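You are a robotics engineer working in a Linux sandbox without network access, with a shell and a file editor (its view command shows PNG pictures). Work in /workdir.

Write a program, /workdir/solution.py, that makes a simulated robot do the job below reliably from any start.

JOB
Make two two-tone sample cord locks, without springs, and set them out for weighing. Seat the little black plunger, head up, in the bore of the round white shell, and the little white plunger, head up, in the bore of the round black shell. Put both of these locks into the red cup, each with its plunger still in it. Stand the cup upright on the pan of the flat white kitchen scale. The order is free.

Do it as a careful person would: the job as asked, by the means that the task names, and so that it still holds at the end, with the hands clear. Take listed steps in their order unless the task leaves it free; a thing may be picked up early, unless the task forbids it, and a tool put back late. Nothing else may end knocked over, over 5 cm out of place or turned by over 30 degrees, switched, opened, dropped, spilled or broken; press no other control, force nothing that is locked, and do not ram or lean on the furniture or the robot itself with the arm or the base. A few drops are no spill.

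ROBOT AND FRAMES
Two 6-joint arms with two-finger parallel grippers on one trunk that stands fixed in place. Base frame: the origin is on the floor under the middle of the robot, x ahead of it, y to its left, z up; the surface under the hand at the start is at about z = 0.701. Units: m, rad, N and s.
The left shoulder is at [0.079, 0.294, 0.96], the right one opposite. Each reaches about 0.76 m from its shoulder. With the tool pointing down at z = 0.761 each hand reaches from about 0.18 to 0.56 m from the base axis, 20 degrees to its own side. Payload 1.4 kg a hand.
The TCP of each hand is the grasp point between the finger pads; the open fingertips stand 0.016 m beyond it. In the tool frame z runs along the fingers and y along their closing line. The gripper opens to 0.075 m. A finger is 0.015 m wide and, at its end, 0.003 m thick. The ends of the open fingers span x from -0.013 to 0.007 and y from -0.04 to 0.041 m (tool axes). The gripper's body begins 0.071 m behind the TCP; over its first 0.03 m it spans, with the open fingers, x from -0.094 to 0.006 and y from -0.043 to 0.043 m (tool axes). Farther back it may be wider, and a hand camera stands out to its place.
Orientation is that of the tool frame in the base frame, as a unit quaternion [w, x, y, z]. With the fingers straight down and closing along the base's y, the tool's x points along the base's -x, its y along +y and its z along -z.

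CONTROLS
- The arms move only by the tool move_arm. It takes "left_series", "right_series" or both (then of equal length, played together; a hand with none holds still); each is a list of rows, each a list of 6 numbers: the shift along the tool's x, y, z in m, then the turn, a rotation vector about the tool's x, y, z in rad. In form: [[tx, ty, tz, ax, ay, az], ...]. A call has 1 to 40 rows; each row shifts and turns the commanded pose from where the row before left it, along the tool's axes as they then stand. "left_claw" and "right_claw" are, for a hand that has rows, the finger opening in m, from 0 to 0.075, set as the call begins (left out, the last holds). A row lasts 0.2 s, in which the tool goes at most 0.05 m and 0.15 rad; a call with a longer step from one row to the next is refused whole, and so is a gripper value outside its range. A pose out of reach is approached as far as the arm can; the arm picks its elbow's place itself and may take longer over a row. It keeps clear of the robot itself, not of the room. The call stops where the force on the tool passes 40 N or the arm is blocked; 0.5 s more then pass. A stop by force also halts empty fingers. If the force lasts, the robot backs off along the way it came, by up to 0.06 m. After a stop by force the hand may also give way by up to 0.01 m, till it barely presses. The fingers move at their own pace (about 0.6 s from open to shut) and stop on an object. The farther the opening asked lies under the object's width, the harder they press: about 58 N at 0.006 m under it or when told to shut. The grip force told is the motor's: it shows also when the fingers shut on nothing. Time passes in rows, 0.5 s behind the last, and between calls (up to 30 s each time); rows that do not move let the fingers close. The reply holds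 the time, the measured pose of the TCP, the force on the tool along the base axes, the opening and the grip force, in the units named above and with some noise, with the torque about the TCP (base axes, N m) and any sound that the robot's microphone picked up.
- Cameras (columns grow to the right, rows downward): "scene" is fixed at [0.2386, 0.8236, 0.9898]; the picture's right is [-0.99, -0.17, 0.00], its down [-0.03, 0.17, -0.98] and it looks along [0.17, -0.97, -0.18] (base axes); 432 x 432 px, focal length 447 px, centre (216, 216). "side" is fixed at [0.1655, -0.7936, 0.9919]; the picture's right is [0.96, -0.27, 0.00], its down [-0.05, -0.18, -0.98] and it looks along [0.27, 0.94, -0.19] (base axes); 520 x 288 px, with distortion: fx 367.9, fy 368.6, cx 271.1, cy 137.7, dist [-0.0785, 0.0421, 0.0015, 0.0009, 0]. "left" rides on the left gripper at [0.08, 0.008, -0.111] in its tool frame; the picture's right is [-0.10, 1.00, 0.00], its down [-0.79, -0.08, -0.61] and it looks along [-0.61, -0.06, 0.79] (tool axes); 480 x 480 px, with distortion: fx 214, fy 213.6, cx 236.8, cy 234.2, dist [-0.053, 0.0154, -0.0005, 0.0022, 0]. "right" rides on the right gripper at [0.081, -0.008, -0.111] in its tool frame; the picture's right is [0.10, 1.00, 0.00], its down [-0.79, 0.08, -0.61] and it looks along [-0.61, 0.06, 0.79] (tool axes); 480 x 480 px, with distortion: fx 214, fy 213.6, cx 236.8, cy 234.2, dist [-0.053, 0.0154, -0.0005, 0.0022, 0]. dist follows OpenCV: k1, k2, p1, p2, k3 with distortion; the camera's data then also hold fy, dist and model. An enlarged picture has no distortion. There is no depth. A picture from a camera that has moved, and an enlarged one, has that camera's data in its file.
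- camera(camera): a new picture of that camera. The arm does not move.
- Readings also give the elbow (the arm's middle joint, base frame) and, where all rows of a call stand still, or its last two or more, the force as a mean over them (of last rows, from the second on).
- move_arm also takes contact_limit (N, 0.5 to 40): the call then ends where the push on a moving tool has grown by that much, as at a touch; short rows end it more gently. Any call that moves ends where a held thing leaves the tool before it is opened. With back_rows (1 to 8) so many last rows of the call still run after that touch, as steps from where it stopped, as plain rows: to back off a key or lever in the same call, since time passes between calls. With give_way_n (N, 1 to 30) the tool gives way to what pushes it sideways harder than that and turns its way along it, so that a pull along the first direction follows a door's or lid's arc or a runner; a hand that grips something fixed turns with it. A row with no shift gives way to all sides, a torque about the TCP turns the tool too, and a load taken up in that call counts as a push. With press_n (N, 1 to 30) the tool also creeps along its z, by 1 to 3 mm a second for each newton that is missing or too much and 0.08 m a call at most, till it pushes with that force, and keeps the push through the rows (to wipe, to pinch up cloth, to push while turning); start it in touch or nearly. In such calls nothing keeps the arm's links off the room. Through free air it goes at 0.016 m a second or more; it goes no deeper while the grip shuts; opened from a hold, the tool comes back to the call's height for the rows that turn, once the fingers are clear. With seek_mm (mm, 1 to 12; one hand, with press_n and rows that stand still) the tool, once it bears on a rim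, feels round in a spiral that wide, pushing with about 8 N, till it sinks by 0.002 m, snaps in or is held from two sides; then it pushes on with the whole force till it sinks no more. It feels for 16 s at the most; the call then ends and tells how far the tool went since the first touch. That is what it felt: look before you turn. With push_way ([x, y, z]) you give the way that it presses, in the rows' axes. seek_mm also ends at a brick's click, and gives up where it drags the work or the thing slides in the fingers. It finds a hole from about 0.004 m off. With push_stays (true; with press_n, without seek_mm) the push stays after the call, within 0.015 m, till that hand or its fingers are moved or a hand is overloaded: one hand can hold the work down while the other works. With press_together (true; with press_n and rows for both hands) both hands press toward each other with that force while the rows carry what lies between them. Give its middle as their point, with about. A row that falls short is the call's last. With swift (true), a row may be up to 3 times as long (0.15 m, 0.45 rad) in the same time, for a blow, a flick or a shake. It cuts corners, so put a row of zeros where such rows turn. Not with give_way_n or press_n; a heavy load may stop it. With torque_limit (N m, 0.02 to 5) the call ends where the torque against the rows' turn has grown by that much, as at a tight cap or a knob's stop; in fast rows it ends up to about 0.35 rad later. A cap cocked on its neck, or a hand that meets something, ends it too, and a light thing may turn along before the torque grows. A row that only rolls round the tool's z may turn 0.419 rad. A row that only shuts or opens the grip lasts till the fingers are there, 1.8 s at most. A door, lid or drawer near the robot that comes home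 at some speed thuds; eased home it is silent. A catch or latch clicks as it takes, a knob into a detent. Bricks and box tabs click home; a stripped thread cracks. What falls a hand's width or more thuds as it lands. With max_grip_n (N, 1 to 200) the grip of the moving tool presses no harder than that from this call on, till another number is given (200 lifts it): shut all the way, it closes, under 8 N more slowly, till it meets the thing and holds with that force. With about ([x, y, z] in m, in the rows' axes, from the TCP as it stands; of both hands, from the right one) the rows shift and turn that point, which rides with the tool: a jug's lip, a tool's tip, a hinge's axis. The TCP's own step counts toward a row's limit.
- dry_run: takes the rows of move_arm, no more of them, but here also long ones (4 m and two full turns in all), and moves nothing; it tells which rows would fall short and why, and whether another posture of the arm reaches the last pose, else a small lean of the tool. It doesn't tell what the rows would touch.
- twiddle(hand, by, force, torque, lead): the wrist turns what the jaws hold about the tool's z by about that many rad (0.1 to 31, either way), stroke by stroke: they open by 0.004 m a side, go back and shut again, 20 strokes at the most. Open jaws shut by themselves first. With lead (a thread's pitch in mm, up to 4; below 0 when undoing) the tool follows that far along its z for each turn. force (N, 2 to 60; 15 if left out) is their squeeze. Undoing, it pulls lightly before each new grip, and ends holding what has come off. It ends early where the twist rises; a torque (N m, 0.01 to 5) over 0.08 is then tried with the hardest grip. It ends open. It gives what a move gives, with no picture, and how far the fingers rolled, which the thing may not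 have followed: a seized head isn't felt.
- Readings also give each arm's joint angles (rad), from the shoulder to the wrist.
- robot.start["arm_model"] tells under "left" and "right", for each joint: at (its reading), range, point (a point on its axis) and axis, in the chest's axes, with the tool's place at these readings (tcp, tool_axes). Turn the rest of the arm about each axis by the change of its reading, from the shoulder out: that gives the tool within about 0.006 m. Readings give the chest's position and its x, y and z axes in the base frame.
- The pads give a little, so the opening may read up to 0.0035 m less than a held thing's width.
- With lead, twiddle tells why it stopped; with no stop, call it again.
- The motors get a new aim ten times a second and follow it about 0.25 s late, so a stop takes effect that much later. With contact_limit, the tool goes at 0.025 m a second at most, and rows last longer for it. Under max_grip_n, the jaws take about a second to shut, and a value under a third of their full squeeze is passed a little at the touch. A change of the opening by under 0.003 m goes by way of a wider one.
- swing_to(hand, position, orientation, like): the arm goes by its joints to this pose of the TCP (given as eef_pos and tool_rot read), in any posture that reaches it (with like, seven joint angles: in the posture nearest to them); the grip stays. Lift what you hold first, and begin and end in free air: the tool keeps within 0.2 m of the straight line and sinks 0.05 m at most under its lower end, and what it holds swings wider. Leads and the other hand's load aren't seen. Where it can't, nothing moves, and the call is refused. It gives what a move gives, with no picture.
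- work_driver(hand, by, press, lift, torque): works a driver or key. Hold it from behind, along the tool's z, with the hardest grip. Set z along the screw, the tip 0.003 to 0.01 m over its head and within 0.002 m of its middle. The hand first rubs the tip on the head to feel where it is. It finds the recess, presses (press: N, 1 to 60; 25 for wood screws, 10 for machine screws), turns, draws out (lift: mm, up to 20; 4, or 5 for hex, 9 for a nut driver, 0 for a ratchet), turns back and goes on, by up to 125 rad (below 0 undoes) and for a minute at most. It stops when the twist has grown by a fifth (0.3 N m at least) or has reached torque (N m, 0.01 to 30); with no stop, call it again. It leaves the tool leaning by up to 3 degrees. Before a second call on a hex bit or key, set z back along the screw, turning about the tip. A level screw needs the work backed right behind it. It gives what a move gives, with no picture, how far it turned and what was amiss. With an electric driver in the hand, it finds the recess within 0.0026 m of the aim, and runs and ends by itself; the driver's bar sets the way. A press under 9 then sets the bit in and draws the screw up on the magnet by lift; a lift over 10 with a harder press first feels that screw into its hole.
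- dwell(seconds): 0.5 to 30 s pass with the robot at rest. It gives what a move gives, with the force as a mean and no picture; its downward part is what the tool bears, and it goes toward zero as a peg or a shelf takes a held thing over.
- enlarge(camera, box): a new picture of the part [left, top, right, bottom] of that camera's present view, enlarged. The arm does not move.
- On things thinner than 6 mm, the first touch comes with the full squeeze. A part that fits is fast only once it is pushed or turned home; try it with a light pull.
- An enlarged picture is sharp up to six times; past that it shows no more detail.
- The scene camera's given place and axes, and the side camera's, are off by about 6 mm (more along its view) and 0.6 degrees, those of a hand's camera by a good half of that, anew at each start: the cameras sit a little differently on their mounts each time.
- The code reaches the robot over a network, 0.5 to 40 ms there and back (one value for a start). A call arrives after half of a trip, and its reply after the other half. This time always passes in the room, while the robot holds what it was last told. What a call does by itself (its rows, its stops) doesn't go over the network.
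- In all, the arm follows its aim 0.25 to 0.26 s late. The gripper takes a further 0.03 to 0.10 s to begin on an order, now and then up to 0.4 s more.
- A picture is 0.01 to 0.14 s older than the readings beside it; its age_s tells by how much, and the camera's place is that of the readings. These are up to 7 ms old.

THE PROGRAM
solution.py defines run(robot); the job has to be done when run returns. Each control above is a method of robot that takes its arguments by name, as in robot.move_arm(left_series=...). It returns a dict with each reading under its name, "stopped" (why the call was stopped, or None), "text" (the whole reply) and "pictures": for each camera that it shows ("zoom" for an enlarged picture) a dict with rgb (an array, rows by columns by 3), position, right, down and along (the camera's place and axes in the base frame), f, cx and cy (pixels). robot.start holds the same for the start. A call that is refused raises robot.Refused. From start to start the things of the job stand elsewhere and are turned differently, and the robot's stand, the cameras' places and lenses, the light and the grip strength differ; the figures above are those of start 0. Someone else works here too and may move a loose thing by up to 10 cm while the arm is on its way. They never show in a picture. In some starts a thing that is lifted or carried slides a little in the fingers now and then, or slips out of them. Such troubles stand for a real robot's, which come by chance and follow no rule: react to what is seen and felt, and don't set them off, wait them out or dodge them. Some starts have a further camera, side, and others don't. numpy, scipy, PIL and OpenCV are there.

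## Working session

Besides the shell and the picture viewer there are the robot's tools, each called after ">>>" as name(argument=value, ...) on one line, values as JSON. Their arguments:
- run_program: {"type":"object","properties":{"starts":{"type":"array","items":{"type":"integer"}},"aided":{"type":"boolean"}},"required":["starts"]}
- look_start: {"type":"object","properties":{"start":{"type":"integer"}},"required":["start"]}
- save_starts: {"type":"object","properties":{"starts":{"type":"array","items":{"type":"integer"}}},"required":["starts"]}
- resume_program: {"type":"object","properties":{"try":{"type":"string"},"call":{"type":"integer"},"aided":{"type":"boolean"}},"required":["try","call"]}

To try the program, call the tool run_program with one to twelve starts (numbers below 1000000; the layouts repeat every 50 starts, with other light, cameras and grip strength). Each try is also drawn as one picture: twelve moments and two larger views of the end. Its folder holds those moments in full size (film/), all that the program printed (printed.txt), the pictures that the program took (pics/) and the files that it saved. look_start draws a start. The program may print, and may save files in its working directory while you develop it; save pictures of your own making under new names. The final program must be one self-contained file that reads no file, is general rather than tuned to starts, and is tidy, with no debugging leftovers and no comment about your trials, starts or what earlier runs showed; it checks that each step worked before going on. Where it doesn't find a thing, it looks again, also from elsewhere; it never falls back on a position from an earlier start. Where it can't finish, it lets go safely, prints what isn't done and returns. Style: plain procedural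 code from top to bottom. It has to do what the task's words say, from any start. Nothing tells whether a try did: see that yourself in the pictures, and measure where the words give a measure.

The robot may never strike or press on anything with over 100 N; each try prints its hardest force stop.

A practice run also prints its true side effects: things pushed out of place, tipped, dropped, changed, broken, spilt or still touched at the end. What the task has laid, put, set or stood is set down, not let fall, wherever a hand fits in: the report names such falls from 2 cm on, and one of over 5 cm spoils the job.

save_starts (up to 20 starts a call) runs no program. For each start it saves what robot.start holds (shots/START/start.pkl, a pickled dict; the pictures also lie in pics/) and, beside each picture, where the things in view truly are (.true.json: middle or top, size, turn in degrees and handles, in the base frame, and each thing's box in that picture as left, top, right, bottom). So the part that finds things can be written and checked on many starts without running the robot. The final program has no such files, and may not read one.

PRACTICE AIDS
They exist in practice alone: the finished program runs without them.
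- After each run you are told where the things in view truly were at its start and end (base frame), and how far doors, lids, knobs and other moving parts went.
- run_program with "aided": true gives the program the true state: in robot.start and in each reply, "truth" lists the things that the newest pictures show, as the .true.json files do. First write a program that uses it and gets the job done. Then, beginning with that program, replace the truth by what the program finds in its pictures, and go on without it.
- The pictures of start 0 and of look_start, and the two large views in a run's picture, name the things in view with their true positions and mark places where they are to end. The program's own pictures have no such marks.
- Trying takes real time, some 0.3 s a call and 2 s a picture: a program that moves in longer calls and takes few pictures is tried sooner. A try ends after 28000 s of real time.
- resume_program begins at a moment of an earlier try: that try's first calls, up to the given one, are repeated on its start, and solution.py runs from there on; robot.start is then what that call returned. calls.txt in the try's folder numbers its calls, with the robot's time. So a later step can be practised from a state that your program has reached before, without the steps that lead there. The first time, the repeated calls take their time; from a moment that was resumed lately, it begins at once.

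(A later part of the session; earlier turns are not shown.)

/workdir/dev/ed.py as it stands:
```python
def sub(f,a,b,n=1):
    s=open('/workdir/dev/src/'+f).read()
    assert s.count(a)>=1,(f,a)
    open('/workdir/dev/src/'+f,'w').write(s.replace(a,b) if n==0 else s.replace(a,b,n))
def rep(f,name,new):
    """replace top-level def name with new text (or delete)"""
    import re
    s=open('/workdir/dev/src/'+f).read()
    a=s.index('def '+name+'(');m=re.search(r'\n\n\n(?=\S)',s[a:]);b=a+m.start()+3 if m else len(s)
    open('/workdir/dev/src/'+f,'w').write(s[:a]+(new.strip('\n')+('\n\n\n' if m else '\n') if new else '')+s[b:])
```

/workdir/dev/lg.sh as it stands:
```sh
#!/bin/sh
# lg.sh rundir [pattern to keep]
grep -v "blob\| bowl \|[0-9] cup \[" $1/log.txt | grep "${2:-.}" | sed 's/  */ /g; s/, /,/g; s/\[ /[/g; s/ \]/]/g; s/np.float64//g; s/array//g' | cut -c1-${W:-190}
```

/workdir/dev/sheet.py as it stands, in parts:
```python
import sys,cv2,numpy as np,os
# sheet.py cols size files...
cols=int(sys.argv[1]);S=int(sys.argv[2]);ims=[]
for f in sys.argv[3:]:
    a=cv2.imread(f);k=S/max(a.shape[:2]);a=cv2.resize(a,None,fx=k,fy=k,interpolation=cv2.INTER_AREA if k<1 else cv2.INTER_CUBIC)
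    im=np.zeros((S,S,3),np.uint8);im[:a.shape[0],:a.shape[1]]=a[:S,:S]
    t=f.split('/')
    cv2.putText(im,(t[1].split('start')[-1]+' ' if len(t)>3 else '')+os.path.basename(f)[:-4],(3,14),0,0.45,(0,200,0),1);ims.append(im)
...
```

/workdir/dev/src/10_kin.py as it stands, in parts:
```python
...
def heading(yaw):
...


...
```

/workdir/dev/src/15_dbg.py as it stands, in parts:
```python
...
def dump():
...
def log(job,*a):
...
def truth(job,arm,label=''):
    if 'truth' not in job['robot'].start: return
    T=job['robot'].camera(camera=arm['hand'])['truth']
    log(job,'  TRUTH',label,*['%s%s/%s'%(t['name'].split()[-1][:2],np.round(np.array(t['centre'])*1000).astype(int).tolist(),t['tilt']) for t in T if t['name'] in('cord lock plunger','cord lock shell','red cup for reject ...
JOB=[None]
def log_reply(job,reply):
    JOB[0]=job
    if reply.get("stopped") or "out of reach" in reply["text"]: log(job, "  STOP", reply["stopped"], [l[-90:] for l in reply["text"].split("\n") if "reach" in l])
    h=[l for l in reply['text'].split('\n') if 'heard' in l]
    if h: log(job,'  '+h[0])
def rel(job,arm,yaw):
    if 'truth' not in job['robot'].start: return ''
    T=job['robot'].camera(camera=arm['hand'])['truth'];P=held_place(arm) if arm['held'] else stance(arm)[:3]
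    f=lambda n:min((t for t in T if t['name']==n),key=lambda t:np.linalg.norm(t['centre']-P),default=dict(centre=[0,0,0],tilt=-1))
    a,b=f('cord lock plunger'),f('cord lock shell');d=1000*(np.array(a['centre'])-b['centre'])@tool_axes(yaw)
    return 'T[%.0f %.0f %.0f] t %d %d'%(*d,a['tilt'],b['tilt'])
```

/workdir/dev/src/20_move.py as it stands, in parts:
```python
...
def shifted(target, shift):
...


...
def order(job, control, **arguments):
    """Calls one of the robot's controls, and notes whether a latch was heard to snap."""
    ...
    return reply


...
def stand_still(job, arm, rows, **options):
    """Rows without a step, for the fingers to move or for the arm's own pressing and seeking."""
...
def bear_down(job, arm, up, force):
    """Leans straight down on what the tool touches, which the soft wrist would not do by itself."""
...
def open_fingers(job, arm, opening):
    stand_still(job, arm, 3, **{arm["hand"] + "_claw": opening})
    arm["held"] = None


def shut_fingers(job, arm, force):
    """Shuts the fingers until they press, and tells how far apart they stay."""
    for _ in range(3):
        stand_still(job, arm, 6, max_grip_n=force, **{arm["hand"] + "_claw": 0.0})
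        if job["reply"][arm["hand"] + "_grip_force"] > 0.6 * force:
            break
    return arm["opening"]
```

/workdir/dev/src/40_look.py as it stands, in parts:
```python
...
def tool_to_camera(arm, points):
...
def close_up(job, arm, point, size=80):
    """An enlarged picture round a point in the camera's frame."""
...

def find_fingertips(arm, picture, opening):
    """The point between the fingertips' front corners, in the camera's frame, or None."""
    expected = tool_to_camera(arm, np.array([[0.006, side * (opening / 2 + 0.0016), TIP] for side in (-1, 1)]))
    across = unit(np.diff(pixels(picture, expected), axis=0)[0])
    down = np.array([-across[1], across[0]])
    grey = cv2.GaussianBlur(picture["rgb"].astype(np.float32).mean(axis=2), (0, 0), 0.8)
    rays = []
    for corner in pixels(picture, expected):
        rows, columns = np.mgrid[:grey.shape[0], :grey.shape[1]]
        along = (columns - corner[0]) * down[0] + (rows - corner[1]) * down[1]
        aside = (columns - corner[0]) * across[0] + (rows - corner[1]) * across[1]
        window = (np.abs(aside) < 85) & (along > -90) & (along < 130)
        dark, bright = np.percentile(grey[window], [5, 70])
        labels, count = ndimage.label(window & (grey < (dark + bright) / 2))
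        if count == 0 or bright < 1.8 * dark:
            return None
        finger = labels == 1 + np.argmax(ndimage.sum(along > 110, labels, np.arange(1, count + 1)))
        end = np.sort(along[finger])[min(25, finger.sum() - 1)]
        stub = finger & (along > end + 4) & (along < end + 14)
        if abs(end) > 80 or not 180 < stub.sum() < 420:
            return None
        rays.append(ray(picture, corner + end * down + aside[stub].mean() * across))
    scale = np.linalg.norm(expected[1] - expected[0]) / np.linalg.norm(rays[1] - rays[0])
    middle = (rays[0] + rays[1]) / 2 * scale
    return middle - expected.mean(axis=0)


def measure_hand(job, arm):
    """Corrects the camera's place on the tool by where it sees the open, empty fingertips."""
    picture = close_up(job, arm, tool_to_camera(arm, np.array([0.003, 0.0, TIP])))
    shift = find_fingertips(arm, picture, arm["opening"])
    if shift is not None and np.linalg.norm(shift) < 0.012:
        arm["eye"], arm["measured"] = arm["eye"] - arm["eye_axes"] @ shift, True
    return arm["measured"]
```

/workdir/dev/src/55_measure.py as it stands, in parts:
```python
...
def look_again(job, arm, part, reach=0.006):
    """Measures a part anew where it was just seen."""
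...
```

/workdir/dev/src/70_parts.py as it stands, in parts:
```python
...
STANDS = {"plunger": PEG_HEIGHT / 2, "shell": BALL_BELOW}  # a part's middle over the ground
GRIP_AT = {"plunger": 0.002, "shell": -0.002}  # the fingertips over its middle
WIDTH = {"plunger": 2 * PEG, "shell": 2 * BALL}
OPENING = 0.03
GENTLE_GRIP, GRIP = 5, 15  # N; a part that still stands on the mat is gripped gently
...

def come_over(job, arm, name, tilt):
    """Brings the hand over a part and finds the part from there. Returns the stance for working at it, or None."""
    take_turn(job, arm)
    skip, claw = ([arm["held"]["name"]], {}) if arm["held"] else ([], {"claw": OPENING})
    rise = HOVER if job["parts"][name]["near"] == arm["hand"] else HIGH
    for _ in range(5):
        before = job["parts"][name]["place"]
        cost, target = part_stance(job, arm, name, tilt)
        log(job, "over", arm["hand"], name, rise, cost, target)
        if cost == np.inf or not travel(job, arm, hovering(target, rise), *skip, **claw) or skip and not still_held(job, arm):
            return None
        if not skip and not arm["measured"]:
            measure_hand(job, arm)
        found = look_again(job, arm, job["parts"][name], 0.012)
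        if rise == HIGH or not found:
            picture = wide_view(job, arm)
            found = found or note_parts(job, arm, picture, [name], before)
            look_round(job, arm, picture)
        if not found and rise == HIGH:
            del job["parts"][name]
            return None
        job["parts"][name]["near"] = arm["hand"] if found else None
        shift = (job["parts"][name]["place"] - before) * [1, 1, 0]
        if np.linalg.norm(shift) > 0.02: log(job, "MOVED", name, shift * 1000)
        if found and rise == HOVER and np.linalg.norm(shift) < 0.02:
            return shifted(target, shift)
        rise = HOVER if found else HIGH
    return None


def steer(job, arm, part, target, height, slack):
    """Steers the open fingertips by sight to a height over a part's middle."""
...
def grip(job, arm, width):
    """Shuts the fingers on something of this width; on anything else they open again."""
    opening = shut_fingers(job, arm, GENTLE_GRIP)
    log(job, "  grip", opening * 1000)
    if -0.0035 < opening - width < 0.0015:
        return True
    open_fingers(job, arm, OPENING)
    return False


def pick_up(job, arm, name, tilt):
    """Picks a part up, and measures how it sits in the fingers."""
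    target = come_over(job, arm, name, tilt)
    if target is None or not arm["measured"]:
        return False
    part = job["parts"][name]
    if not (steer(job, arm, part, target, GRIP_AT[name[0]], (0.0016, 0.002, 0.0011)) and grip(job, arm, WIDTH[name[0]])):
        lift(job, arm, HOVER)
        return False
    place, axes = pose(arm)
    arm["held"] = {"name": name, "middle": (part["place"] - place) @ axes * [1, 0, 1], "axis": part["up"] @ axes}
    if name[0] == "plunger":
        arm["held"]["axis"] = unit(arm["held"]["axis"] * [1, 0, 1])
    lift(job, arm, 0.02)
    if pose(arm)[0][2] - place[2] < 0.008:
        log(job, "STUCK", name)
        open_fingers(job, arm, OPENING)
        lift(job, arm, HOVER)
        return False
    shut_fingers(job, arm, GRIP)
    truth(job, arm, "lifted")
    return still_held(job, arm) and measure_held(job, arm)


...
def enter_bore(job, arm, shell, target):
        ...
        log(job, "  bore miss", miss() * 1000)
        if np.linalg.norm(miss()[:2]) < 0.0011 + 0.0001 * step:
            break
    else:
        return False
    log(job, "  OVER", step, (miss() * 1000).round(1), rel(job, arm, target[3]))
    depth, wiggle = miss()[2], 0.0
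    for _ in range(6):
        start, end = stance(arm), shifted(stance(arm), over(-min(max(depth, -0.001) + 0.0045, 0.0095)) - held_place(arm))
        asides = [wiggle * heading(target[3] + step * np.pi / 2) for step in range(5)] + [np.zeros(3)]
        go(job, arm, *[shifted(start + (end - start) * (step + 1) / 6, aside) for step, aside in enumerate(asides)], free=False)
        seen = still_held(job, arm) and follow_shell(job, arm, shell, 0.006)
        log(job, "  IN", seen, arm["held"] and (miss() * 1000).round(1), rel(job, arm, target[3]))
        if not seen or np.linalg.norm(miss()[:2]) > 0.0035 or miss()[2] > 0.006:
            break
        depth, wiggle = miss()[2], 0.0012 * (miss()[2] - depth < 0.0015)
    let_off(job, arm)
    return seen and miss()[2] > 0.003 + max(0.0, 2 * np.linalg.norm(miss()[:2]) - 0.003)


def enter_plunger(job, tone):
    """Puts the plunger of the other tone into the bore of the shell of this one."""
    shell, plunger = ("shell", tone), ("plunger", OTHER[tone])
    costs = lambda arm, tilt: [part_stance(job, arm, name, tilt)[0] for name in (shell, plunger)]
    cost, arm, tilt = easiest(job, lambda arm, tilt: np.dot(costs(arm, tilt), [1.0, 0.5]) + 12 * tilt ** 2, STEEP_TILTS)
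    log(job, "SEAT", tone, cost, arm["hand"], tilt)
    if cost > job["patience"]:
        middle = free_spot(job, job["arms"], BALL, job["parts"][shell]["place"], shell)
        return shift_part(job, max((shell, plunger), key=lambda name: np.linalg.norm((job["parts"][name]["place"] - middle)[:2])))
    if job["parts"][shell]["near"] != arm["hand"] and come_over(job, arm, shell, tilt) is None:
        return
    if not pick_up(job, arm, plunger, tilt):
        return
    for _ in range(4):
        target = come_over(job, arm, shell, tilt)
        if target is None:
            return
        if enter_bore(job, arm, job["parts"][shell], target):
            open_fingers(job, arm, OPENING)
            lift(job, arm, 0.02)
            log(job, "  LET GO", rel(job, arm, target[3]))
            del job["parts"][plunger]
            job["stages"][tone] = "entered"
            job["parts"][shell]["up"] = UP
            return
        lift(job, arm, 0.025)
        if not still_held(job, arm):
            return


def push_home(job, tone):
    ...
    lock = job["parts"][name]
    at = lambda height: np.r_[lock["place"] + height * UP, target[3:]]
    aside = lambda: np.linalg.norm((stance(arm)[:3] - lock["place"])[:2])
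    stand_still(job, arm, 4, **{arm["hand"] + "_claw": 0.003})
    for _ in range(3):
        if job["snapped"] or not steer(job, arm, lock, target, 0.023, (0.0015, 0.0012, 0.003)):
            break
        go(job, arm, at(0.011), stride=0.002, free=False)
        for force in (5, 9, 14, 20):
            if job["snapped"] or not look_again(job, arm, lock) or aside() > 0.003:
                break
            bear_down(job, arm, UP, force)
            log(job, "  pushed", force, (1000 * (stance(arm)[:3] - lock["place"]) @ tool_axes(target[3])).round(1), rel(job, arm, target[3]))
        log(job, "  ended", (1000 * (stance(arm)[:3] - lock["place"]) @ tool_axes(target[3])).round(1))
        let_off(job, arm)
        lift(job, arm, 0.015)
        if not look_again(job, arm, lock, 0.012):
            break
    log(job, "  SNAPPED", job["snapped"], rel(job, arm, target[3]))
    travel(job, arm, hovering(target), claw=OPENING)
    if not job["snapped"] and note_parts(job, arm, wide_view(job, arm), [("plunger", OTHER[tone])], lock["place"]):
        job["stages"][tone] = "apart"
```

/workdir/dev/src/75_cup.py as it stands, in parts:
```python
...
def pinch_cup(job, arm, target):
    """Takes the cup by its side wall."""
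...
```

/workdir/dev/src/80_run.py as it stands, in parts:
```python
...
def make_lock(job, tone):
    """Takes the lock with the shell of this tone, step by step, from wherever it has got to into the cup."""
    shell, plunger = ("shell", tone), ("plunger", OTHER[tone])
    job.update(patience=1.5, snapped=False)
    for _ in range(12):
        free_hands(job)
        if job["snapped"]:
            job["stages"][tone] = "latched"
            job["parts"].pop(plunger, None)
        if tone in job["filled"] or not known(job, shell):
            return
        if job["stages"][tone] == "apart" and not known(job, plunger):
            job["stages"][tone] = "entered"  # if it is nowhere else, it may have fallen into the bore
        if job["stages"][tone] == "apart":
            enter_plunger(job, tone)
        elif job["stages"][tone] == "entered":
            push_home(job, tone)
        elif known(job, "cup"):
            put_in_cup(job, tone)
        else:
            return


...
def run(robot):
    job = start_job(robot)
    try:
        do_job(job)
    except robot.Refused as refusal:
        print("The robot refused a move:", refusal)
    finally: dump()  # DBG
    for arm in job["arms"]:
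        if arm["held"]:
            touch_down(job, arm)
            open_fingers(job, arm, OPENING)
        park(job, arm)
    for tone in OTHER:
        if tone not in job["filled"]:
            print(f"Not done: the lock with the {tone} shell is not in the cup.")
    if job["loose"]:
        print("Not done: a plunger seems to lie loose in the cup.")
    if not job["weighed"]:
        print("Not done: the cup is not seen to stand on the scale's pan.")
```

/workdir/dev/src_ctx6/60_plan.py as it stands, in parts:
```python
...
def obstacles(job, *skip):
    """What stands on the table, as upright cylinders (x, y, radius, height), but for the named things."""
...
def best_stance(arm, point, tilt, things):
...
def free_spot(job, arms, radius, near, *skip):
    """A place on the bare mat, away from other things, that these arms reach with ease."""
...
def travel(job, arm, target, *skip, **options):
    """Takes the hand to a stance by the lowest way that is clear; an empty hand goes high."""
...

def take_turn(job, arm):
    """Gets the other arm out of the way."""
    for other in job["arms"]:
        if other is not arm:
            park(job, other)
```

```bash
cd /workdir; ls runs | tail -2; d=runs/$(ls runs | tail -1); cat $d/printed.txt; ls runs/041_start2/pics | sed -n 82,104p | grep png | tr '\n' ' '; python3 dev/sheet.py 4 320 $(ls $d/pics/*zoom.png | tail -5) runs/041_start2/pics/05[1-3]_zoom.png
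```

```text
041_start7
042_start6
[0.435, -0.1251, 0.7326] 0.0304 [3.2, 0.8, -1.5]
0.02 [0.4332, -0.1263, 0.7326] 0.0209 0.1
0.014 [0.4333, -0.1263, 0.7324] 0.015 0.1
0.01 [0.4332, -0.126, 0.7326] 0.0138 0.1
0.006 [0.4334, -0.1261, 0.7326] 0.0085 19.4
[0.4369, -0.1233, 0.7257] [-2.5, -2.4, 3.1]
[0.4371, -0.1234, 0.7245] [-3.3, -1.9, 6.0]
[0.4371, -0.1234, 0.7245] [-3.9, -2.7, 6.4]
052_zoom.png 053_zoom.png 054_zoom.png 056_zoom.png 057_zoom.png 059_zoom.png 062_zoom.png 064_zoom.png 066_zoom.png 068_zoom.png 070_zoom.png 072_zoom.png 
```

View /workdir/view/sheet.png

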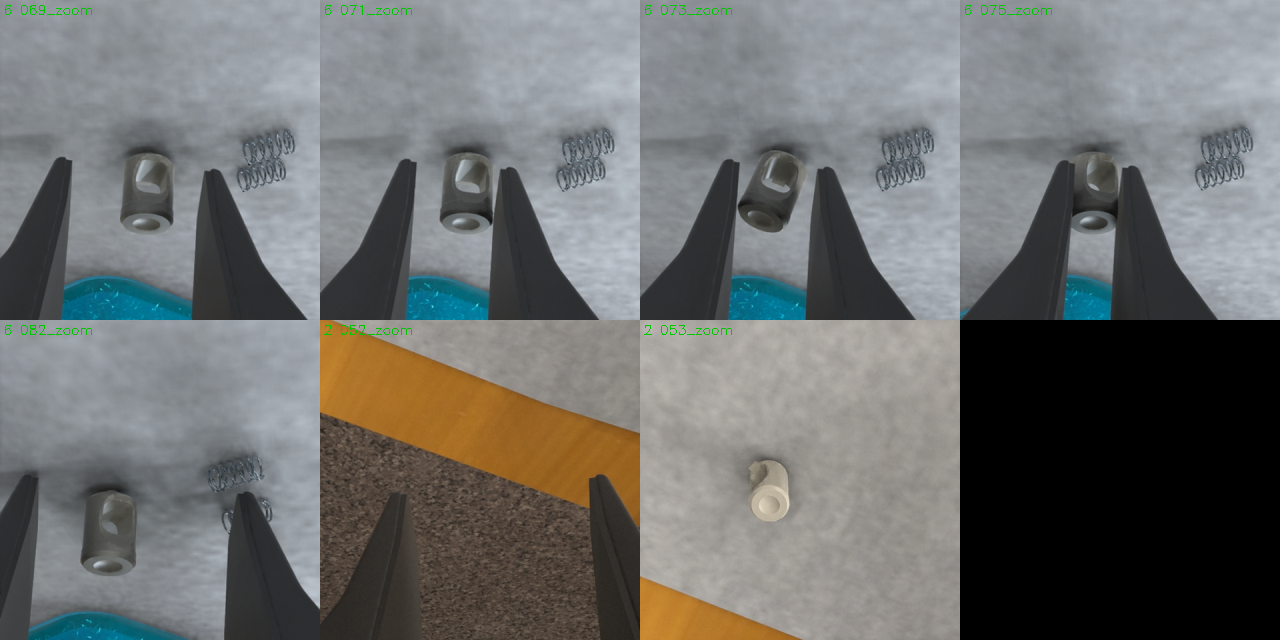

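```bash
cd /workdir/dev; rm -rf ../runs/0[0-2]*_start*/pics
python3 - <<'E'
exec(open('/workdir/dev/ed.py').read())
sub('15_dbg.py','''    T=job['robot'].camera(camera=arm['hand'])['truth']
''','''    T=order(job,'camera',camera=arm['hand'])['truth']
''')
sub('15_dbg.py',"T=job['robot'].camera(camera=arm['hand'])['truth'];P","T=order(job,'camera',camera=arm['hand'])['truth'];P")
sub('15_dbg.py',"default=dict(centre=[0,0,0],tilt=-1)","default=dict(centre=[0,0,0],tilt=-1,yaw=0)")
sub('15_dbg.py',"return 'T[%.0f %.0f %.0f] t %d %d'%(*d,a['tilt'],b['tilt'])","return 'T[%.0f %.0f %.0f] t %d %d d%d'%(*d,a['tilt'],b['tilt'],(a.get('yaw',0)-b.get('yaw',0)+180)%360-180)")
sub('15_dbg.py',"    JOB[0]=job\n","    JOB[0]=job\n    if job['reply']['clock']>CAP: raise TimeoutError('CAP')\n")
sub('15_dbg.py',"JOB=[None]\n","JOB=[None];CAP=520\n")
rep('40_look.py','measure_hand','')
sub('60_plan.py','''def take_turn(''','''def take_turn(''')
sub('70_parts.py','GRIP_AT = {"plunger": 0.002,','GRIP_AT = {"plunger": -0.0005,')
sub('70_parts.py','''def come_over(''','''def measure_hand(job, arm):
    """Corrects the camera's place on the tool by where it sees the open fingertips against the bare mat."""
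    for aside in (0.0, 0.1, -0.1, 0.2):
        spot = free_spot(job, [arm], 0.03, arm["points"][0] * [0, 0.3, 0] + [0.36, aside, 0])
        _, target = best_stance(arm, spot + 0.05 * UP, 0.0, obstacles(job))
        travel(job, arm, shifted(target, -0.03 * heading(target[3])), claw=OPENING)
        shifts = []
        for opening in (0.022, 0.033, OPENING):
            open_fingers(job, arm, opening)
            shifts.append(find_fingertips(arm, close_up(job, arm, tool_to_camera(arm, np.array([0.003, 0.0, TIP])))))
        log(job, "HAND", arm["hand"], spot, [shift if shift is None else (1000 * shift).round(1) for shift in shifts])
        if all(shift is not None for shift in shifts) and np.ptp(shifts, axis=0).max() < 0.0035:
            arm.update(eye=arm["eye"] - arm["eye_axes"] @ np.mean(shifts, axis=0), measured=True)
            return True
    return False


def ready(job, arm):
    """Makes way for an arm, and measures its hand before its first use."""
    take_turn(job, arm)
    return arm["measured"] or measure_hand(job, arm)


def come_over(''')
sub('70_parts.py','''    take_turn(job, arm)
    skip, claw =''','''    if not ready(job, arm):
        return None
    skip, claw =''')
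sub('70_parts.py','''        if not skip and not arm["measured"]:
            measure_hand(job, arm)
''','')
sub('75_cup.py','''    take_turn(job, arm)
    if not pinch_cup(job, arm, first):''','''    if not (ready(job, arm) and pinch_cup(job, arm, first)):''')
sub('40_look.py','''def find_fingertips(arm, picture, opening):
    """The point between the fingertips' front corners, in the camera's frame, or None."""''','''def find_fingertips(arm, picture):
    """How far the fingertips' front corners are from where they should be, in the camera's frame, or None."""''')
sub('40_look.py','side * (opening / 2 + 0.0016)','side * (arm["opening"] / 2 + 0.0016)')
sub('20_move.py','stand_still(job, arm, 3, **{arm["hand"] + "_claw": opening})','stand_still(job, arm, 4, **{arm["hand"] + "_claw": opening})')
rep('70_parts.py','grip','''
def grip(job, arm, part, target):
    """Closes in on a part by sight and shuts the fingers on it; on anything else they open again."""
    height, width = GRIP_AT[part["kind"]], WIDTH[part["kind"]]
    if not steer(job, arm, part, target, height, (0.0025, 0.0015, 0.002)):
        return False
    open_fingers(job, arm, width + 0.008)
    if look_again(job, arm, part) and steer(job, arm, part, target, height, (0.0018, 0.0013, 0.0012)):
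        log(job, "  grip", shut_fingers(job, arm, GENTLE_GRIP) * 1000)
        if -0.0035 < arm["opening"] - width < 0.0015:
            return True
    open_fingers(job, arm, OPENING)
    return False
''')
sub('70_parts.py','''        log(job, "  grip", shut_fingers(job, arm, GENTLE_GRIP) * 1000)
''','''        shut_fingers(job, arm, GENTLE_GRIP)
        log(job, "  grip", arm["opening"] * 1000)
''')
sub('70_parts.py','''    if target is None or not arm["measured"]:
        return False
    part = job["parts"][name]
    if not (steer(job, arm, part, target, GRIP_AT[name[0]], (0.0016, 0.002, 0.0011)) and grip(job, arm, WIDTH[name[0]])):''','''    if target is None:
        return False
    part = job["parts"][name]
    if not grip(job, arm, part, target):''')
sub('70_parts.py','+ 0.0045, 0.0095))','+ 0.0045, 0.007))')
sub('70_parts.py','or miss()[2] > 0.006:','or miss()[2] > 0.0052:')
sub('70_parts.py','for force in (5, 9, 14, 20):','for force in (5, 10, 15):')
sub('70_parts.py','''    for _ in range(3):
        if job["snapped"] or not steer(job, arm, lock, target, 0.023''','''    pushed = False
    for _ in range(3):
        if job["snapped"] or pushed or not steer(job, arm, lock, target, 0.023''')
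sub('70_parts.py','''            bear_down(job, arm, UP, force)
''','''            bear_down(job, arm, UP, force)
            pushed = force == 15
''')
sub('70_parts.py','''        job["stages"][tone] = "apart"
''','''        job["stages"][tone] = "apart"
    elif pushed:
        job["stages"][tone] = "seated"
''')
sub('80_run.py','job["stages"][tone] = "latched"','job["stages"][tone] = "seated"')
sub('80_run.py','''    finally: dump()  # DBG''','''    except TimeoutError: print("CAP"); return  # DBG
    finally: dump()  # DBG''')
E
./mk.sh dev/none.py
```

```text
(no output)
```

>>> run_program(starts=[0,2,4,6,7,8], aided=true)

```text
start 0: the program ran to its end; ended at 447 s after 378 calls; force stops 0; side effects: none; picture: runs/043_start0/film.png
truly, at the start (base frame, m): cord lock plunger middle [0.312, -0.017, 0.709], turned -18.0 degrees; shell bore top [0.344, 0.056, 0.702], turned -69.0 degrees; cord lock plunger middle [0.287, -0.134, 0.709], turned 135.0 degrees; shell bore top [0.244, 0.106, 0.702], turned -97.0 degrees; cord lock shell middle [0.244, 0.106, 0.709], turned -97.0 degrees; red cup for rejects middle [0.46, 0.14, 0.734], turned -90.0 degrees; cord lock shell middle [0.344, 0.056, 0.709], turned -69.0 degrees; kitchen scale pan top [0.658, 0.11, 0.719], turned -90.0 degrees; cord lock middle [0.458, 0.279, 0.718], turned 20.0 degrees; cord lock middle [0.473, 0.259, 0.718], turned -3.0 degrees; captive push button middle [0.459, 0.301, 0.724], slid to -0.0 (shut 0.0, open 0.003); cord lock middle [0.491, 0.259, 0.718], turned -14.0 degrees; cord lock middle [0.459, 0.301, 0.717], turned -157.0 degrees; captive push button middle [0.493, 0.266, 0.716], slid to -0.0 (shut 0.0, open 0.003); cord lock middle [0.489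, 0.298, 0.718], turned 122.0 degrees; cord lock middle [0.463, 0.326, 0.718], turned 151.0 degrees
truly, at the end (base frame, m): cord lock plunger middle [0.598, 0.136, 0.728], turned -9.0 degrees; shell bore top [0.617, 0.15, 0.724], turned -99.0 degrees; cord lock plunger middle [0.63, 0.136, 0.738], turned -85.0 degrees; shell bore top [0.63, 0.136, 0.724], turned 21.0 degrees; cord lock shell middle [0.63, 0.136, 0.731], turned 21.0 degrees; red cup for rejects middle [0.621, 0.13, 0.752], turned -71.0 degrees; cord lock shell middle [0.617, 0.15, 0.731], turned -99.0 degrees; kitchen scale pan top [0.658, 0.11, 0.719], turned -90.0 degrees; cord lock middle [0.489, 0.298, 0.718], turned 122.0 degrees; cord lock middle [0.473, 0.259, 0.718], turned -3.0 degrees; steel bowl middle [0.51, 0.302, 0.732], turned -90.0 degrees; captive push button middle [0.493, 0.266, 0.716], slid to -0.0 (shut 0.0, open 0.003); cord lock middle [0.491, 0.259, 0.718], turned -14.0 degrees; cord lock middle [0.508, 0.281, 0.718], turned -173.0 degrees; cord lock middle [0.531, 0.306, 0.718], turned -1.0 degrees; cord lock middle [0.528, 0.271, 0.718], turned -38.0 degrees
truly, parts that move: captive push button slides from 0 (shut) to 3 (open) mm: -0 at the start, -0 to -0 on the way, -0 at the end; kitchen scale tare button slides from 0 (shut) to 2 (open) mm: -0 at the start, -0 to -0 on the way, -0 at the end
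Not done: the cup is not seen to stand on the scale's pan.

start 2: the program ran to its end; ended at 325 s after 320 calls; force stops 0; side effects: none; picture: runs/043_start2/film.png
truly, at the start (base frame, m): cord lock plunger middle [0.303, 0.046, 0.709], turned 101.0 degrees; shell bore top [0.396, 0.047, 0.702], turned 139.0 degrees; cord lock plunger middle [0.333, -0.121, 0.709], turned 163.0 degrees; shell bore top [0.44, 0.181, 0.702], turned -18.0 degrees; cord lock shell middle [0.44, 0.181, 0.709], turned -18.0 degrees; red cup for rejects middle [0.51, 0.14, 0.734], turned -90.0 degrees; cord lock shell middle [0.396, 0.047, 0.709], turned 139.0 degrees; kitchen scale pan top [0.708, 0.11, 0.719], turned -90.0 degrees; cord lock middle [0.508, 0.279, 0.718], turned 20.0 degrees; captive push button middle [0.509, 0.3, 0.724], slid to -0.0 (shut 0.0, open 0.003); cord lock middle [0.523, 0.259, 0.718], turned -3.0 degrees; cord lock middle [0.509, 0.3, 0.717], turned -157.0 degrees; cord lock middle [0.513, 0.326, 0.718], turned 151.0 degrees; cord lock middle [0.541, 0.259, 0.718], turned -14.0 degrees; cord lock middle [0.539, 0.298, 0.718], turned 122.0 degrees; cord lock middle [0.532, 0.324, 0.718], turned 180.0 degrees
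truly, at the end (base frame, m): cord lock plunger middle [0.663, 0.122, 0.733], turned 103.0 degrees; shell bore top [0.663, 0.122, 0.724], turned 135.0 degrees; cord lock plunger middle [0.689, 0.111, 0.738], turned -163.0 degrees; shell bore top [0.689, 0.111, 0.724], turned -21.0 degrees; cord lock shell middle [0.689, 0.111, 0.731], turned -21.0 degrees; red cup for rejects middle [0.678, 0.118, 0.752], turned -111.0 degrees; cord lock shell middle [0.663, 0.122, 0.731], turned 135.0 degrees; kitchen scale pan top [0.708, 0.11, 0.719], turned -90.0 degrees; cord lock middle [0.513, 0.326, 0.718], turned 151.0 degrees; cord lock middle [0.509, 0.3, 0.717], turned -157.0 degrees; cord lock middle [0.527, 0.348, 0.718], turned -66.0 degrees; cord lock middle [0.508, 0.279, 0.718], turned 20.0 degrees; cord lock middle [0.532, 0.324, 0.718], turned 180.0 degrees; cord lock middle [0.539, 0.298, 0.718], turned 122.0 degrees; cord lock middle [0.523, 0.259, 0.718], turned -3.0 degrees; cord lock middle [0.55, 0.333, 0.717], turned 16.0 degrees
truly, parts that move: captive push button slides from 0 (shut) to 3 (open) mm: -0 at the start, -0 to -0 on the way, -0 at the end; kitchen scale tare button slides from 0 (shut) to 2 (open) mm: -0 at the start, -0 to -0 on the way, -0 at the end
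Not done: a plunger seems to lie loose in the cup.

start 4: the program ran to its end; ended at 273 s after 263 calls; force stops 0; side effects: none; picture: runs/043_start4/film.png
truly, at the start (base frame, m): cord lock plunger middle [0.288, -0.077, 0.709], turned -18.0 degrees; shell bore top [0.245, 0.185, 0.702], turned -74.0 degrees; cord lock plunger middle [0.298, 0.069, 0.709], turned -80.0 degrees; shell bore top [0.319, 0.193, 0.702], turned -51.0 degrees; cord lock shell middle [0.319, 0.193, 0.709], turned -51.0 degrees; red cup for rejects middle [0.47, 0.197, 0.734], turned -179.0 degrees; cord lock shell middle [0.245, 0.185, 0.709], turned -74.0 degrees; kitchen scale pan top [0.658, 0.16, 0.719], turned -90.0 degrees; captive push button middle [0.459, 0.35, 0.724], slid to -0.0 (shut 0.0, open 0.003); cord lock middle [0.463, 0.376, 0.718], turned 151.0 degrees; cord lock middle [0.459, 0.35, 0.717], turned -157.0 degrees; cord lock middle [0.458, 0.329, 0.718], turned 20.0 degrees; cord lock middle [0.477, 0.398, 0.718], turned -66.0 degrees; cord lock middle [0.482, 0.374, 0.718], turned 180.0 degrees; captive push button middle [0.472, 0.317, 0.716], slid to -0.0 (shut 0.0, open 0.003); cord lock middle [0.473, 0.309, 0.718], turned -3.0 degrees
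truly, at the end (base frame, m): shell bore top [0.631, 0.153, 0.724], turned 49.0 degrees; cord lock plunger middle [0.641, 0.178, 0.733], turned 47.0 degrees; shell bore top [0.641, 0.178, 0.724], turned 80.0 degrees; cord lock shell middle [0.641, 0.178, 0.731], turned 80.0 degrees; red cup for rejects middle [0.635, 0.162, 0.752], turned 171.0 degrees; cord lock shell middle [0.631, 0.153, 0.731], turned 49.0 degrees; kitchen scale pan top [0.658, 0.16, 0.719], turned -90.0 degrees; captive push button middle [0.459, 0.35, 0.724], slid to -0.0 (shut 0.0, open 0.003); cord lock middle [0.463, 0.376, 0.718], turned 151.0 degrees; cord lock middle [0.459, 0.35, 0.717], turned -157.0 degrees; cord lock middle [0.458, 0.329, 0.718], turned 20.0 degrees; cord lock middle [0.477, 0.398, 0.718], turned -66.0 degrees; cord lock middle [0.482, 0.374, 0.718], turned 180.0 degrees; captive push button middle [0.472, 0.317, 0.716], slid to -0.0 (shut 0.0, open 0.003); captive push button middle [0.5, 0.383, 0.724], slid to -0.0 (shut 0.0, open 0.003); captive push button middle [0.493, 0.353, 0.722], slid to -0.0 (shut 0.0, open 0.003)
truly, parts that move: captive push button slides from 0 (shut) to 3 (open) mm: -0 at the start, -0 to -0 on the way, -0 at the end; kitchen scale tare button slides from 0 (shut) to 2 (open) mm: -0 at the start, -0 to -0 on the way, -0 at the end

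start 6: the program ran to its end; ended at 493 s after 437 calls; force stops 0; side effects: none; picture: runs/043_start6/film.png
truly, at the start (base frame, m): cord lock plunger middle [0.272, -0.01, 0.709], turned 53.0 degrees; shell bore top [0.353, 0.225, 0.702], turned 18.0 degrees; cord lock plunger middle [0.445, -0.139, 0.709], turned 155.0 degrees; shell bore top [0.411, 0.072, 0.702], turned -118.0 degrees; cord lock shell middle [0.411, 0.072, 0.709], turned -118.0 degrees; red cup for rejects middle [0.515, 0.093, 0.734], turned -168.0 degrees; cord lock shell middle [0.353, 0.225, 0.709], turned 18.0 degrees; kitchen scale pan top [0.708, 0.06, 0.719], turned -90.0 degrees; captive push button middle [0.509, 0.251, 0.724], slid to -0.0 (shut 0.0, open 0.003); cord lock middle [0.508, 0.229, 0.718], turned 20.0 degrees; cord lock middle [0.509, 0.251, 0.717], turned -157.0 degrees; cord lock middle [0.513, 0.276, 0.718], turned 151.0 degrees; cord lock middle [0.523, 0.209, 0.718], turned -3.0 degrees; cord lock middle [0.527, 0.298, 0.718], turned -66.0 degrees; cord lock middle [0.532, 0.274, 0.718], turned 180.0 degrees; cord lock middle [0.539, 0.248, 0.718], turned 122.0 degrees
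truly, at the end (base frame, m): cord lock plunger middle [0.682, 0.069, 0.733], turned 95.0 degrees; shell bore top [0.682, 0.068, 0.724], turned 30.0 degrees; cord lock plunger middle [0.435, 0.062, 0.709], turned -76.0 degrees; shell bore top [0.415, 0.069, 0.702], turned -112.0 degrees; cord lock shell middle [0.415, 0.069, 0.709], turned -112.0 degrees; red cup for rejects middle [0.669, 0.072, 0.752], turned -170.0 degrees; cord lock shell middle [0.682, 0.068, 0.731], turned 30.0 degrees; kitchen scale pan top [0.708, 0.06, 0.719], turned -90.0 degrees; cord lock middle [0.513, 0.276, 0.718], turned 151.0 degrees; cord lock middle [0.527, 0.298, 0.718], turned -66.0 degrees; captive push button middle [0.509, 0.251, 0.724], slid to -0.0 (shut 0.0, open 0.003); captive push button middle [0.533, 0.303, 0.716], slid to -0.0 (shut 0.0, open 0.003); cord lock middle [0.509, 0.251, 0.717], turned -157.0 degrees; cord lock middle [0.532, 0.274, 0.718], turned 180.0 degrees; captive push button middle [0.55, 0.283, 0.724], slid to -0.0 (shut 0.0, open 0.003); cord lock middle [0.508, 0.229, 0.718], turned 20.0 degrees
truly, parts that move: captive push button slides from 0 (shut) to 3 (open) mm: -0 at the start, -0 to -0 on the way, -0 at the end; kitchen scale tare button slides from 0 (shut) to 2 (open) mm: -0 at the start, -0 to -0 on the way, -0 at the end
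Not done: the lock with the black shell is not in the cup.

start 7: the program ran to its end; ended at 476 s after 414 calls; force stops 0; side effects: none; picture: runs/043_start7/film.png
truly, at the start (base frame, m): cord lock plunger middle [0.272, -0.117, 0.709], turned 126.0 degrees; shell bore top [0.219, 0.205, 0.702], turned 95.0 degrees; cord lock plunger middle [0.369, 0.043, 0.709], turned 41.0 degrees; shell bore top [0.29, 0.1, 0.702], turned -127.0 degrees; cord lock shell middle [0.29, 0.1, 0.709], turned -127.0 degrees; red cup for rejects middle [0.46, 0.14, 0.734], turned -90.0 degrees; cord lock shell middle [0.219, 0.205, 0.709], turned 95.0 degrees; kitchen scale pan top [0.658, 0.11, 0.719], turned -90.0 degrees; captive push button middle [0.459, 0.3, 0.724], slid to -0.0 (shut 0.0, open 0.003); cord lock middle [0.458, 0.279, 0.718], turned 20.0 degrees; cord lock middle [0.459, 0.3, 0.717], turned -157.0 degrees; cord lock middle [0.463, 0.326, 0.718], turned 151.0 degrees; cord lock middle [0.473, 0.259, 0.718], turned -3.0 degrees; cord lock middle [0.482, 0.324, 0.718], turned 180.0 degrees; captive push button middle [0.493, 0.303, 0.722], slid to -0.0 (shut 0.0, open 0.003); cord lock middle [0.489, 0.298, 0.718], turned 122.0 degrees
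truly, at the end (base frame, m): shell bore top [0.602, 0.124, 0.724], turned 102.0 degrees; shell bore top [0.599, 0.141, 0.734], turned -91.0 degrees; cord lock shell middle [0.606, 0.141, 0.733], turned -91.0 degrees; red cup for rejects middle [0.618, 0.125, 0.752], turned -49.0 degrees; cord lock shell middle [0.602, 0.124, 0.731], turned 102.0 degrees; kitchen scale pan top [0.658, 0.11, 0.719], turned -90.0 degrees; captive push button middle [0.459, 0.3, 0.724], slid to -0.0 (shut 0.0, open 0.003); cord lock middle [0.463, 0.326, 0.718], turned 151.0 degrees; cord lock middle [0.477, 0.348, 0.718], turned -66.0 degrees; cord lock middle [0.459, 0.3, 0.717], turned -157.0 degrees; captive push button middle [0.483, 0.353, 0.716], slid to -0.0 (shut 0.0, open 0.003); cord lock middle [0.482, 0.324, 0.718], turned 180.0 degrees; cord lock middle [0.458, 0.279, 0.718], turned 20.0 degrees; captive push button middle [0.5, 0.333, 0.724], slid to -0.0 (shut 0.0, open 0.003); captive push button middle [0.493, 0.303, 0.722], slid to -0.0 (shut 0.0, open 0.003); cord lock middle [0.5, 0.333, 0.717], turned 16.0 degrees
truly, parts that move: captive push button slides from 0 (shut) to 3 (open) mm: -0 at the start, -0 to -0 on the way, -0 at the end; kitchen scale tare button slides from 0 (shut) to 2 (open) mm: -0 at the start, -0 to -0 on the way, -0 at the end
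Not done: a plunger seems to lie loose in the cup.
Not done: the cup is not seen to stand on the scale's pan.

start 8: the program ran to its end; ended at 515 s after 435 calls; force stops 0; side effects: none; picture: runs/043_start8/film.png
truly, at the start (base frame, m): cord lock plunger middle [0.309, 0.151, 0.709], turned 69.0 degrees; shell bore top [0.351, 0.27, 0.702], turned -83.0 degrees; cord lock plunger middle [0.316, -0.08, 0.709], turned 68.0 degrees; shell bore top [0.392, 0.222, 0.702], turned 142.0 degrees; cord lock shell middle [0.392, 0.222, 0.709], turned 142.0 degrees; red cup for rejects middle [0.46, 0.19, 0.734], turned -90.0 degrees; cord lock shell middle [0.351, 0.27, 0.709], turned -83.0 degrees; kitchen scale pan top [0.658, 0.16, 0.719], turned -90.0 degrees; captive push button middle [0.459, 0.35, 0.724], slid to -0.0 (shut 0.0, open 0.003); captive push button middle [0.46, 0.383, 0.717], slid to -0.0 (shut 0.0, open 0.003); cord lock middle [0.463, 0.376, 0.718], turned 151.0 degrees; cord lock middle [0.458, 0.329, 0.718], turned 20.0 degrees; cord lock middle [0.459, 0.35, 0.717], turned -157.0 degrees; cord lock middle [0.477, 0.398, 0.718], turned -66.0 degrees; cord lock middle [0.482, 0.374, 0.718], turned 180.0 degrees; cord lock middle [0.473, 0.309, 0.718], turned -3.0 degrees
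truly, at the end (base frame, m): cord lock plunger middle [0.634, 0.168, 0.73], turned 87.0 degrees; shell bore top [0.618, 0.17, 0.733], turned -143.0 degrees; cord lock plunger middle [0.608, 0.182, 0.738], turned -158.0 degrees; shell bore top [0.608, 0.181, 0.724], turned -101.0 degrees; cord lock shell middle [0.608, 0.181, 0.731], turned -101.0 degrees; red cup for rejects middle [0.616, 0.177, 0.752], turned -18.0 degrees; cord lock shell middle [0.624, 0.169, 0.732], turned -143.0 degrees; kitchen scale pan top [0.658, 0.16, 0.719], turned -90.0 degrees; cord lock middle [0.463, 0.376, 0.718], turned 151.0 degrees; cord lock middle [0.459, 0.35, 0.717], turned -157.0 degrees; cord lock middle [0.458, 0.329, 0.718], turned 20.0 degrees; cord lock middle [0.477, 0.398, 0.718], turned -66.0 degrees; cord lock middle [0.482, 0.374, 0.718], turned 180.0 degrees; cord lock middle [0.473, 0.309, 0.718], turned -3.0 degrees; cord lock middle [0.489, 0.348, 0.718], turned 122.0 degrees; cord lock middle [0.5, 0.383, 0.717], turned 16.0 degrees
truly, parts that move: captive push button slides from 0 (shut) to 3 (open) mm: -0 at the start, -0 to -0 on the way, -0 at the end; kitchen scale tare button slides from 0 (shut) to 2 (open) mm: -0 at the start, -0 to -0 on the way, -0 at the end
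Not done: a plunger seems to lie loose in the cup.
Not done: the cup is not seen to stand on the scale's pan.
```

```bash
cd /workdir; for s in 0 2 4 6 7 8; do echo "== $s"; W=95 dev/lg.sh runs/043_start$s | grep  "HAND\|LET GO\|pushed\|heard\|STUCK\|LOST\|MOVED\|SEARCH\|STOP\|OFF\|SNAPPED" | sed 's/^ *[0-9.]* #[0-9]* //' | cut -c1-85 | head -19; done
```

```text
== 0
HAND right [0.35 -0.08 0.7] [([-0.2,3.5,1.2]),([-0.3,3.6,0.7]),([-0.3,3.6,0.7])]
LET GO T[0 0 -7] t 0 0 d-106
HAND left [0.34 0.2 0.7] [([-1.2,-0.8,-0.3]),([-1.1,-0.8,-0.2]),([-1.1,-0.8,-0.1])]
pushed 5 [1.1 -1.3 -9.1] T[1 -0 -2] t 1 0 d-107
pushed 10 [1.2 -1.3 -7.6] T[1 -0 -2] t 0 0 d-107
pushed 15 [1.2 -2.2 -7.6] T[0 0 -2] t 0 0 d-107
SNAPPED False T[0 0 -2] t 0 0 d-107
LET GO T[0 0 -2] t 0 0 d63
pushed 5 [-0. -1.1 -8.] T[1 1 -1] t 0 0 d62
pushed 10 [-0. -1.3 -7.8] T[0 0 -2] t 0 0 d62
pushed 15 [0.3 -0.7 -7.9] T[1 -1 -2] t 1 0 d62
SNAPPED False T[1 -1 -2] t 0 0 d62
OFF True [-39. 8. 3.] [0.27 -0.23 57.]
OFF True [-38. 7. 2.] [0.37 -0.21 57.]
OFF True [-36. 23. 3.] [0.78 0. 56.99]
OFF True [-36. 20. 3.] [0.81 0.03 56.99]
OFF True [-40. 20. 2.] [0.48 0.01 57.]
OFF True [-38. 19. 2.] [0.38 -0.06 57.]
OFF True [-37. 21. 3.] [0.65 -0.14 57.]
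== 2
HAND left [0.36 0.14 0.7] [([3.1,3.8,-6.2]),([3.2,3.8,-6.3]),([3.2,3.8,-6.6])]
HAND right [0.4 -0.06 0.7] [([1.9,3.9,-5.2]),([1.8,3.9,-5.5]),([1.9,4. ,-5.8])]
LET GO T[0 0 -7] t 0 0 d-142
pushed 5 [0.1 -0.8 -13.7] T[0 0 -6] t 1 0 d-142
pushed 10 [0.7 -0.4 -10.] T[1 1 -2] t 1 1 d-141
pushed 15 [3.4 -1. -14.4] T[0 0 -2] t 1 1 d-141
SNAPPED False T[0 0 -2] t 0 0 d-141
LET GO T[0 0 -2] t 0 0 d-32
pushed 5 [1.1 -0.9 -8.] T[1 0 -2] t 4 2 d-32
pushed 10 [1.7 -1.5 -7.6] T[0 0 -2] t 4 2 d-32
pushed 15 [1.7 -1.8 -7.5] T[1 0 -2] t 4 3 d-32
SNAPPED False T[0 0 -2] t 0 0 d-32
OFF True [-25. 2. -6.] [0.36 0.34 57.]
== 4
HAND left [0.36 0.12 0.7] [([0.1,1.2,-1.8]),([0.1,1.1,-1.6]),([0.1,1.1,-1.7])]
LET GO T[0 0 -7] t 0 0 d-33
pushed 5 [-1.7 2. -14.1] T[1 1 -6] t 2 0 d-33
heard: snap
pushed 10 [-1.5 1.7 -10.1] T[1 1 -2] t 1 1 d-33
SNAPPED True T[0 0 -2] t 0 0 d-33
LET GO T[0 0 -2] t 0 0 d44
pushed 5 [1. -1. -7.8] T[0 -1 -1] t 1 0 d44
pushed 10 [1.3 -0.3 -8.3] T[0 -1 -2] t 1 0 d44
pushed 15 [1.9 -0.7 -8.2] T[1 -1 -2] t 1 1 d44
SNAPPED False T[1 0 -2] t 0 0 d44
OFF True [-25. 2. 2.] [0.45 -0.27 57.]
== 6
HAND left [0.35 0.13 0.7] [([-4. ,1.4,-4.9]),([-4. ,1.4,-4.3]),([-4. ,1.4,-4.3])]
LET GO T[-14 16 0] t 180 0 d36
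pushed 5 [0.1 -3.5 -7.5] T[1 21 0] t 180 0 d36
pushed 10 [-0.2 -3.7 -6.4] T[1 21 0] t 180 0 d36
pushed 15 [0.1 -3.3 -6.5] T[1 21 0] t 180 0 d36
SNAPPED False T[1 21 0] t 180 0 d36
LET GO T[1 1 -2] t 0 0 d60
pushed 5 [-1. -1.2 -9.4] T[1 1 -2] t 1 1 d60
pushed 10 [-0.6 -0.7 -7.7] T[1 1 -2] t 1 1 d60
pushed 15 [-0.2 -0.2 -8.7] T[1 1 -2] t 1 1 d60
SNAPPED False T[1 1 -2] t 0 0 d60
OFF True [-35. 10. -4.] [-0.71 -0.27 56.99]
== 7
HAND left [0.34 0.21 0.7] [([-0.4,0.6,4.7]),([-0.4,0.4,6.2]),([-0.4,0.6,4.7])]
LET GO T[1 -1 -7] t 0 0 d174
heard: snap
pushed 5 [0.9 -1.1 -10.5] T[0 0 -2] t 0 0 d174
SNAPPED True T[0 0 -2] t 0 0 d174
LET GO T[0 0 -2] t 0 0 d-82
pushed 5 [-0.6 -1.2 -9.2] T[-1 -0 -2] t 5 2 d-82
pushed 10 [-0.3 -1.9 -8.7] T[-0 1 -2] t 4 2 d-82
pushed 15 [0.1 -1.1 -8.8] T[-1 1 -2] t 4 2 d-83
SNAPPED False T[0 0 -2] t 0 0 d-83
OFF True [-42. 6. 5.] [0.37 -0.26 57.]
OFF True [-44. 7. 6.] [0.4 -0.19 57.]
OFF True [-45. 23. 6.] [0.81 -0.08 56.99]
OFF True [-40. 20. 5.] [0.57 -0.16 57.]
OFF True [-43. 13. 6.] [0.54 -0.17 57.]
OFF True [-43. 14. 6.] [0.47 -0.19 57.]
OFF True [-38. 20. 6.] [0.57 -0.33 57.]
OFF True [-38. 19. 6.] [0.91 -0.43 56.99]
OFF True [-43. 18. 6.] [0.79 -0.14 56.99]
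== 8
HAND left [0.35 0.04 0.7] [([-1.7,-1. ,-4.4]),([-1.6,-1. ,-4.7]),([-1.6,-0.9,-5.2])]
HAND right [0.37 -0.47 0.7] [([0.4,5.7,2.8]),([0.8,5.7,5.2]),([1.1,5.7,4.9])]
LET GO T[0 0 -7] t 0 0 d-46
pushed 5 [2.6 2.2 -9.1] T[0 0 -1] t 5 2 d-46
pushed 10 [3.7 1.4 -8.] T[0 0 -2] t 6 3 d-46
pushed 15 [3.8 1.9 -7.9] T[1 0 -2] t 6 4 d-45
SNAPPED False T[-1 -1 -2] t 0 0 d-45
LET GO T[0 0 -2] t 0 0 d90
pushed 5 [-1.2 -2.1 -8.4] T[-1 0 -2] t 1 0 d90
pushed 10 [-0.6 -1.1 -8.4] T[-0 -1 -2] t 1 1 d90
pushed 15 [0.1 -1. -8.1] T[0 0 -2] t 1 1 d89
SNAPPED False T[1 -0 -2] t 0 0 d89
OFF True [-50. 8. -5.] [1.03 -0.63 56.99]
OFF True [-50. 8. -4.] [0.99 -0.66 56.99]
OFF True [-43. 15. -5.] [0.98 -0.61 56.99]
OFF True [-43. 15. -5.] [1.02 -0.58 56.99]
OFF True [-45. 15. -6.] [1.09 -0.44 56.99]
OFF True [-47. 15. -5.] [1.15 -0.64 56.98]
OFF True [-48. 16. -5.] [0.99 -0.64 56.99]
```

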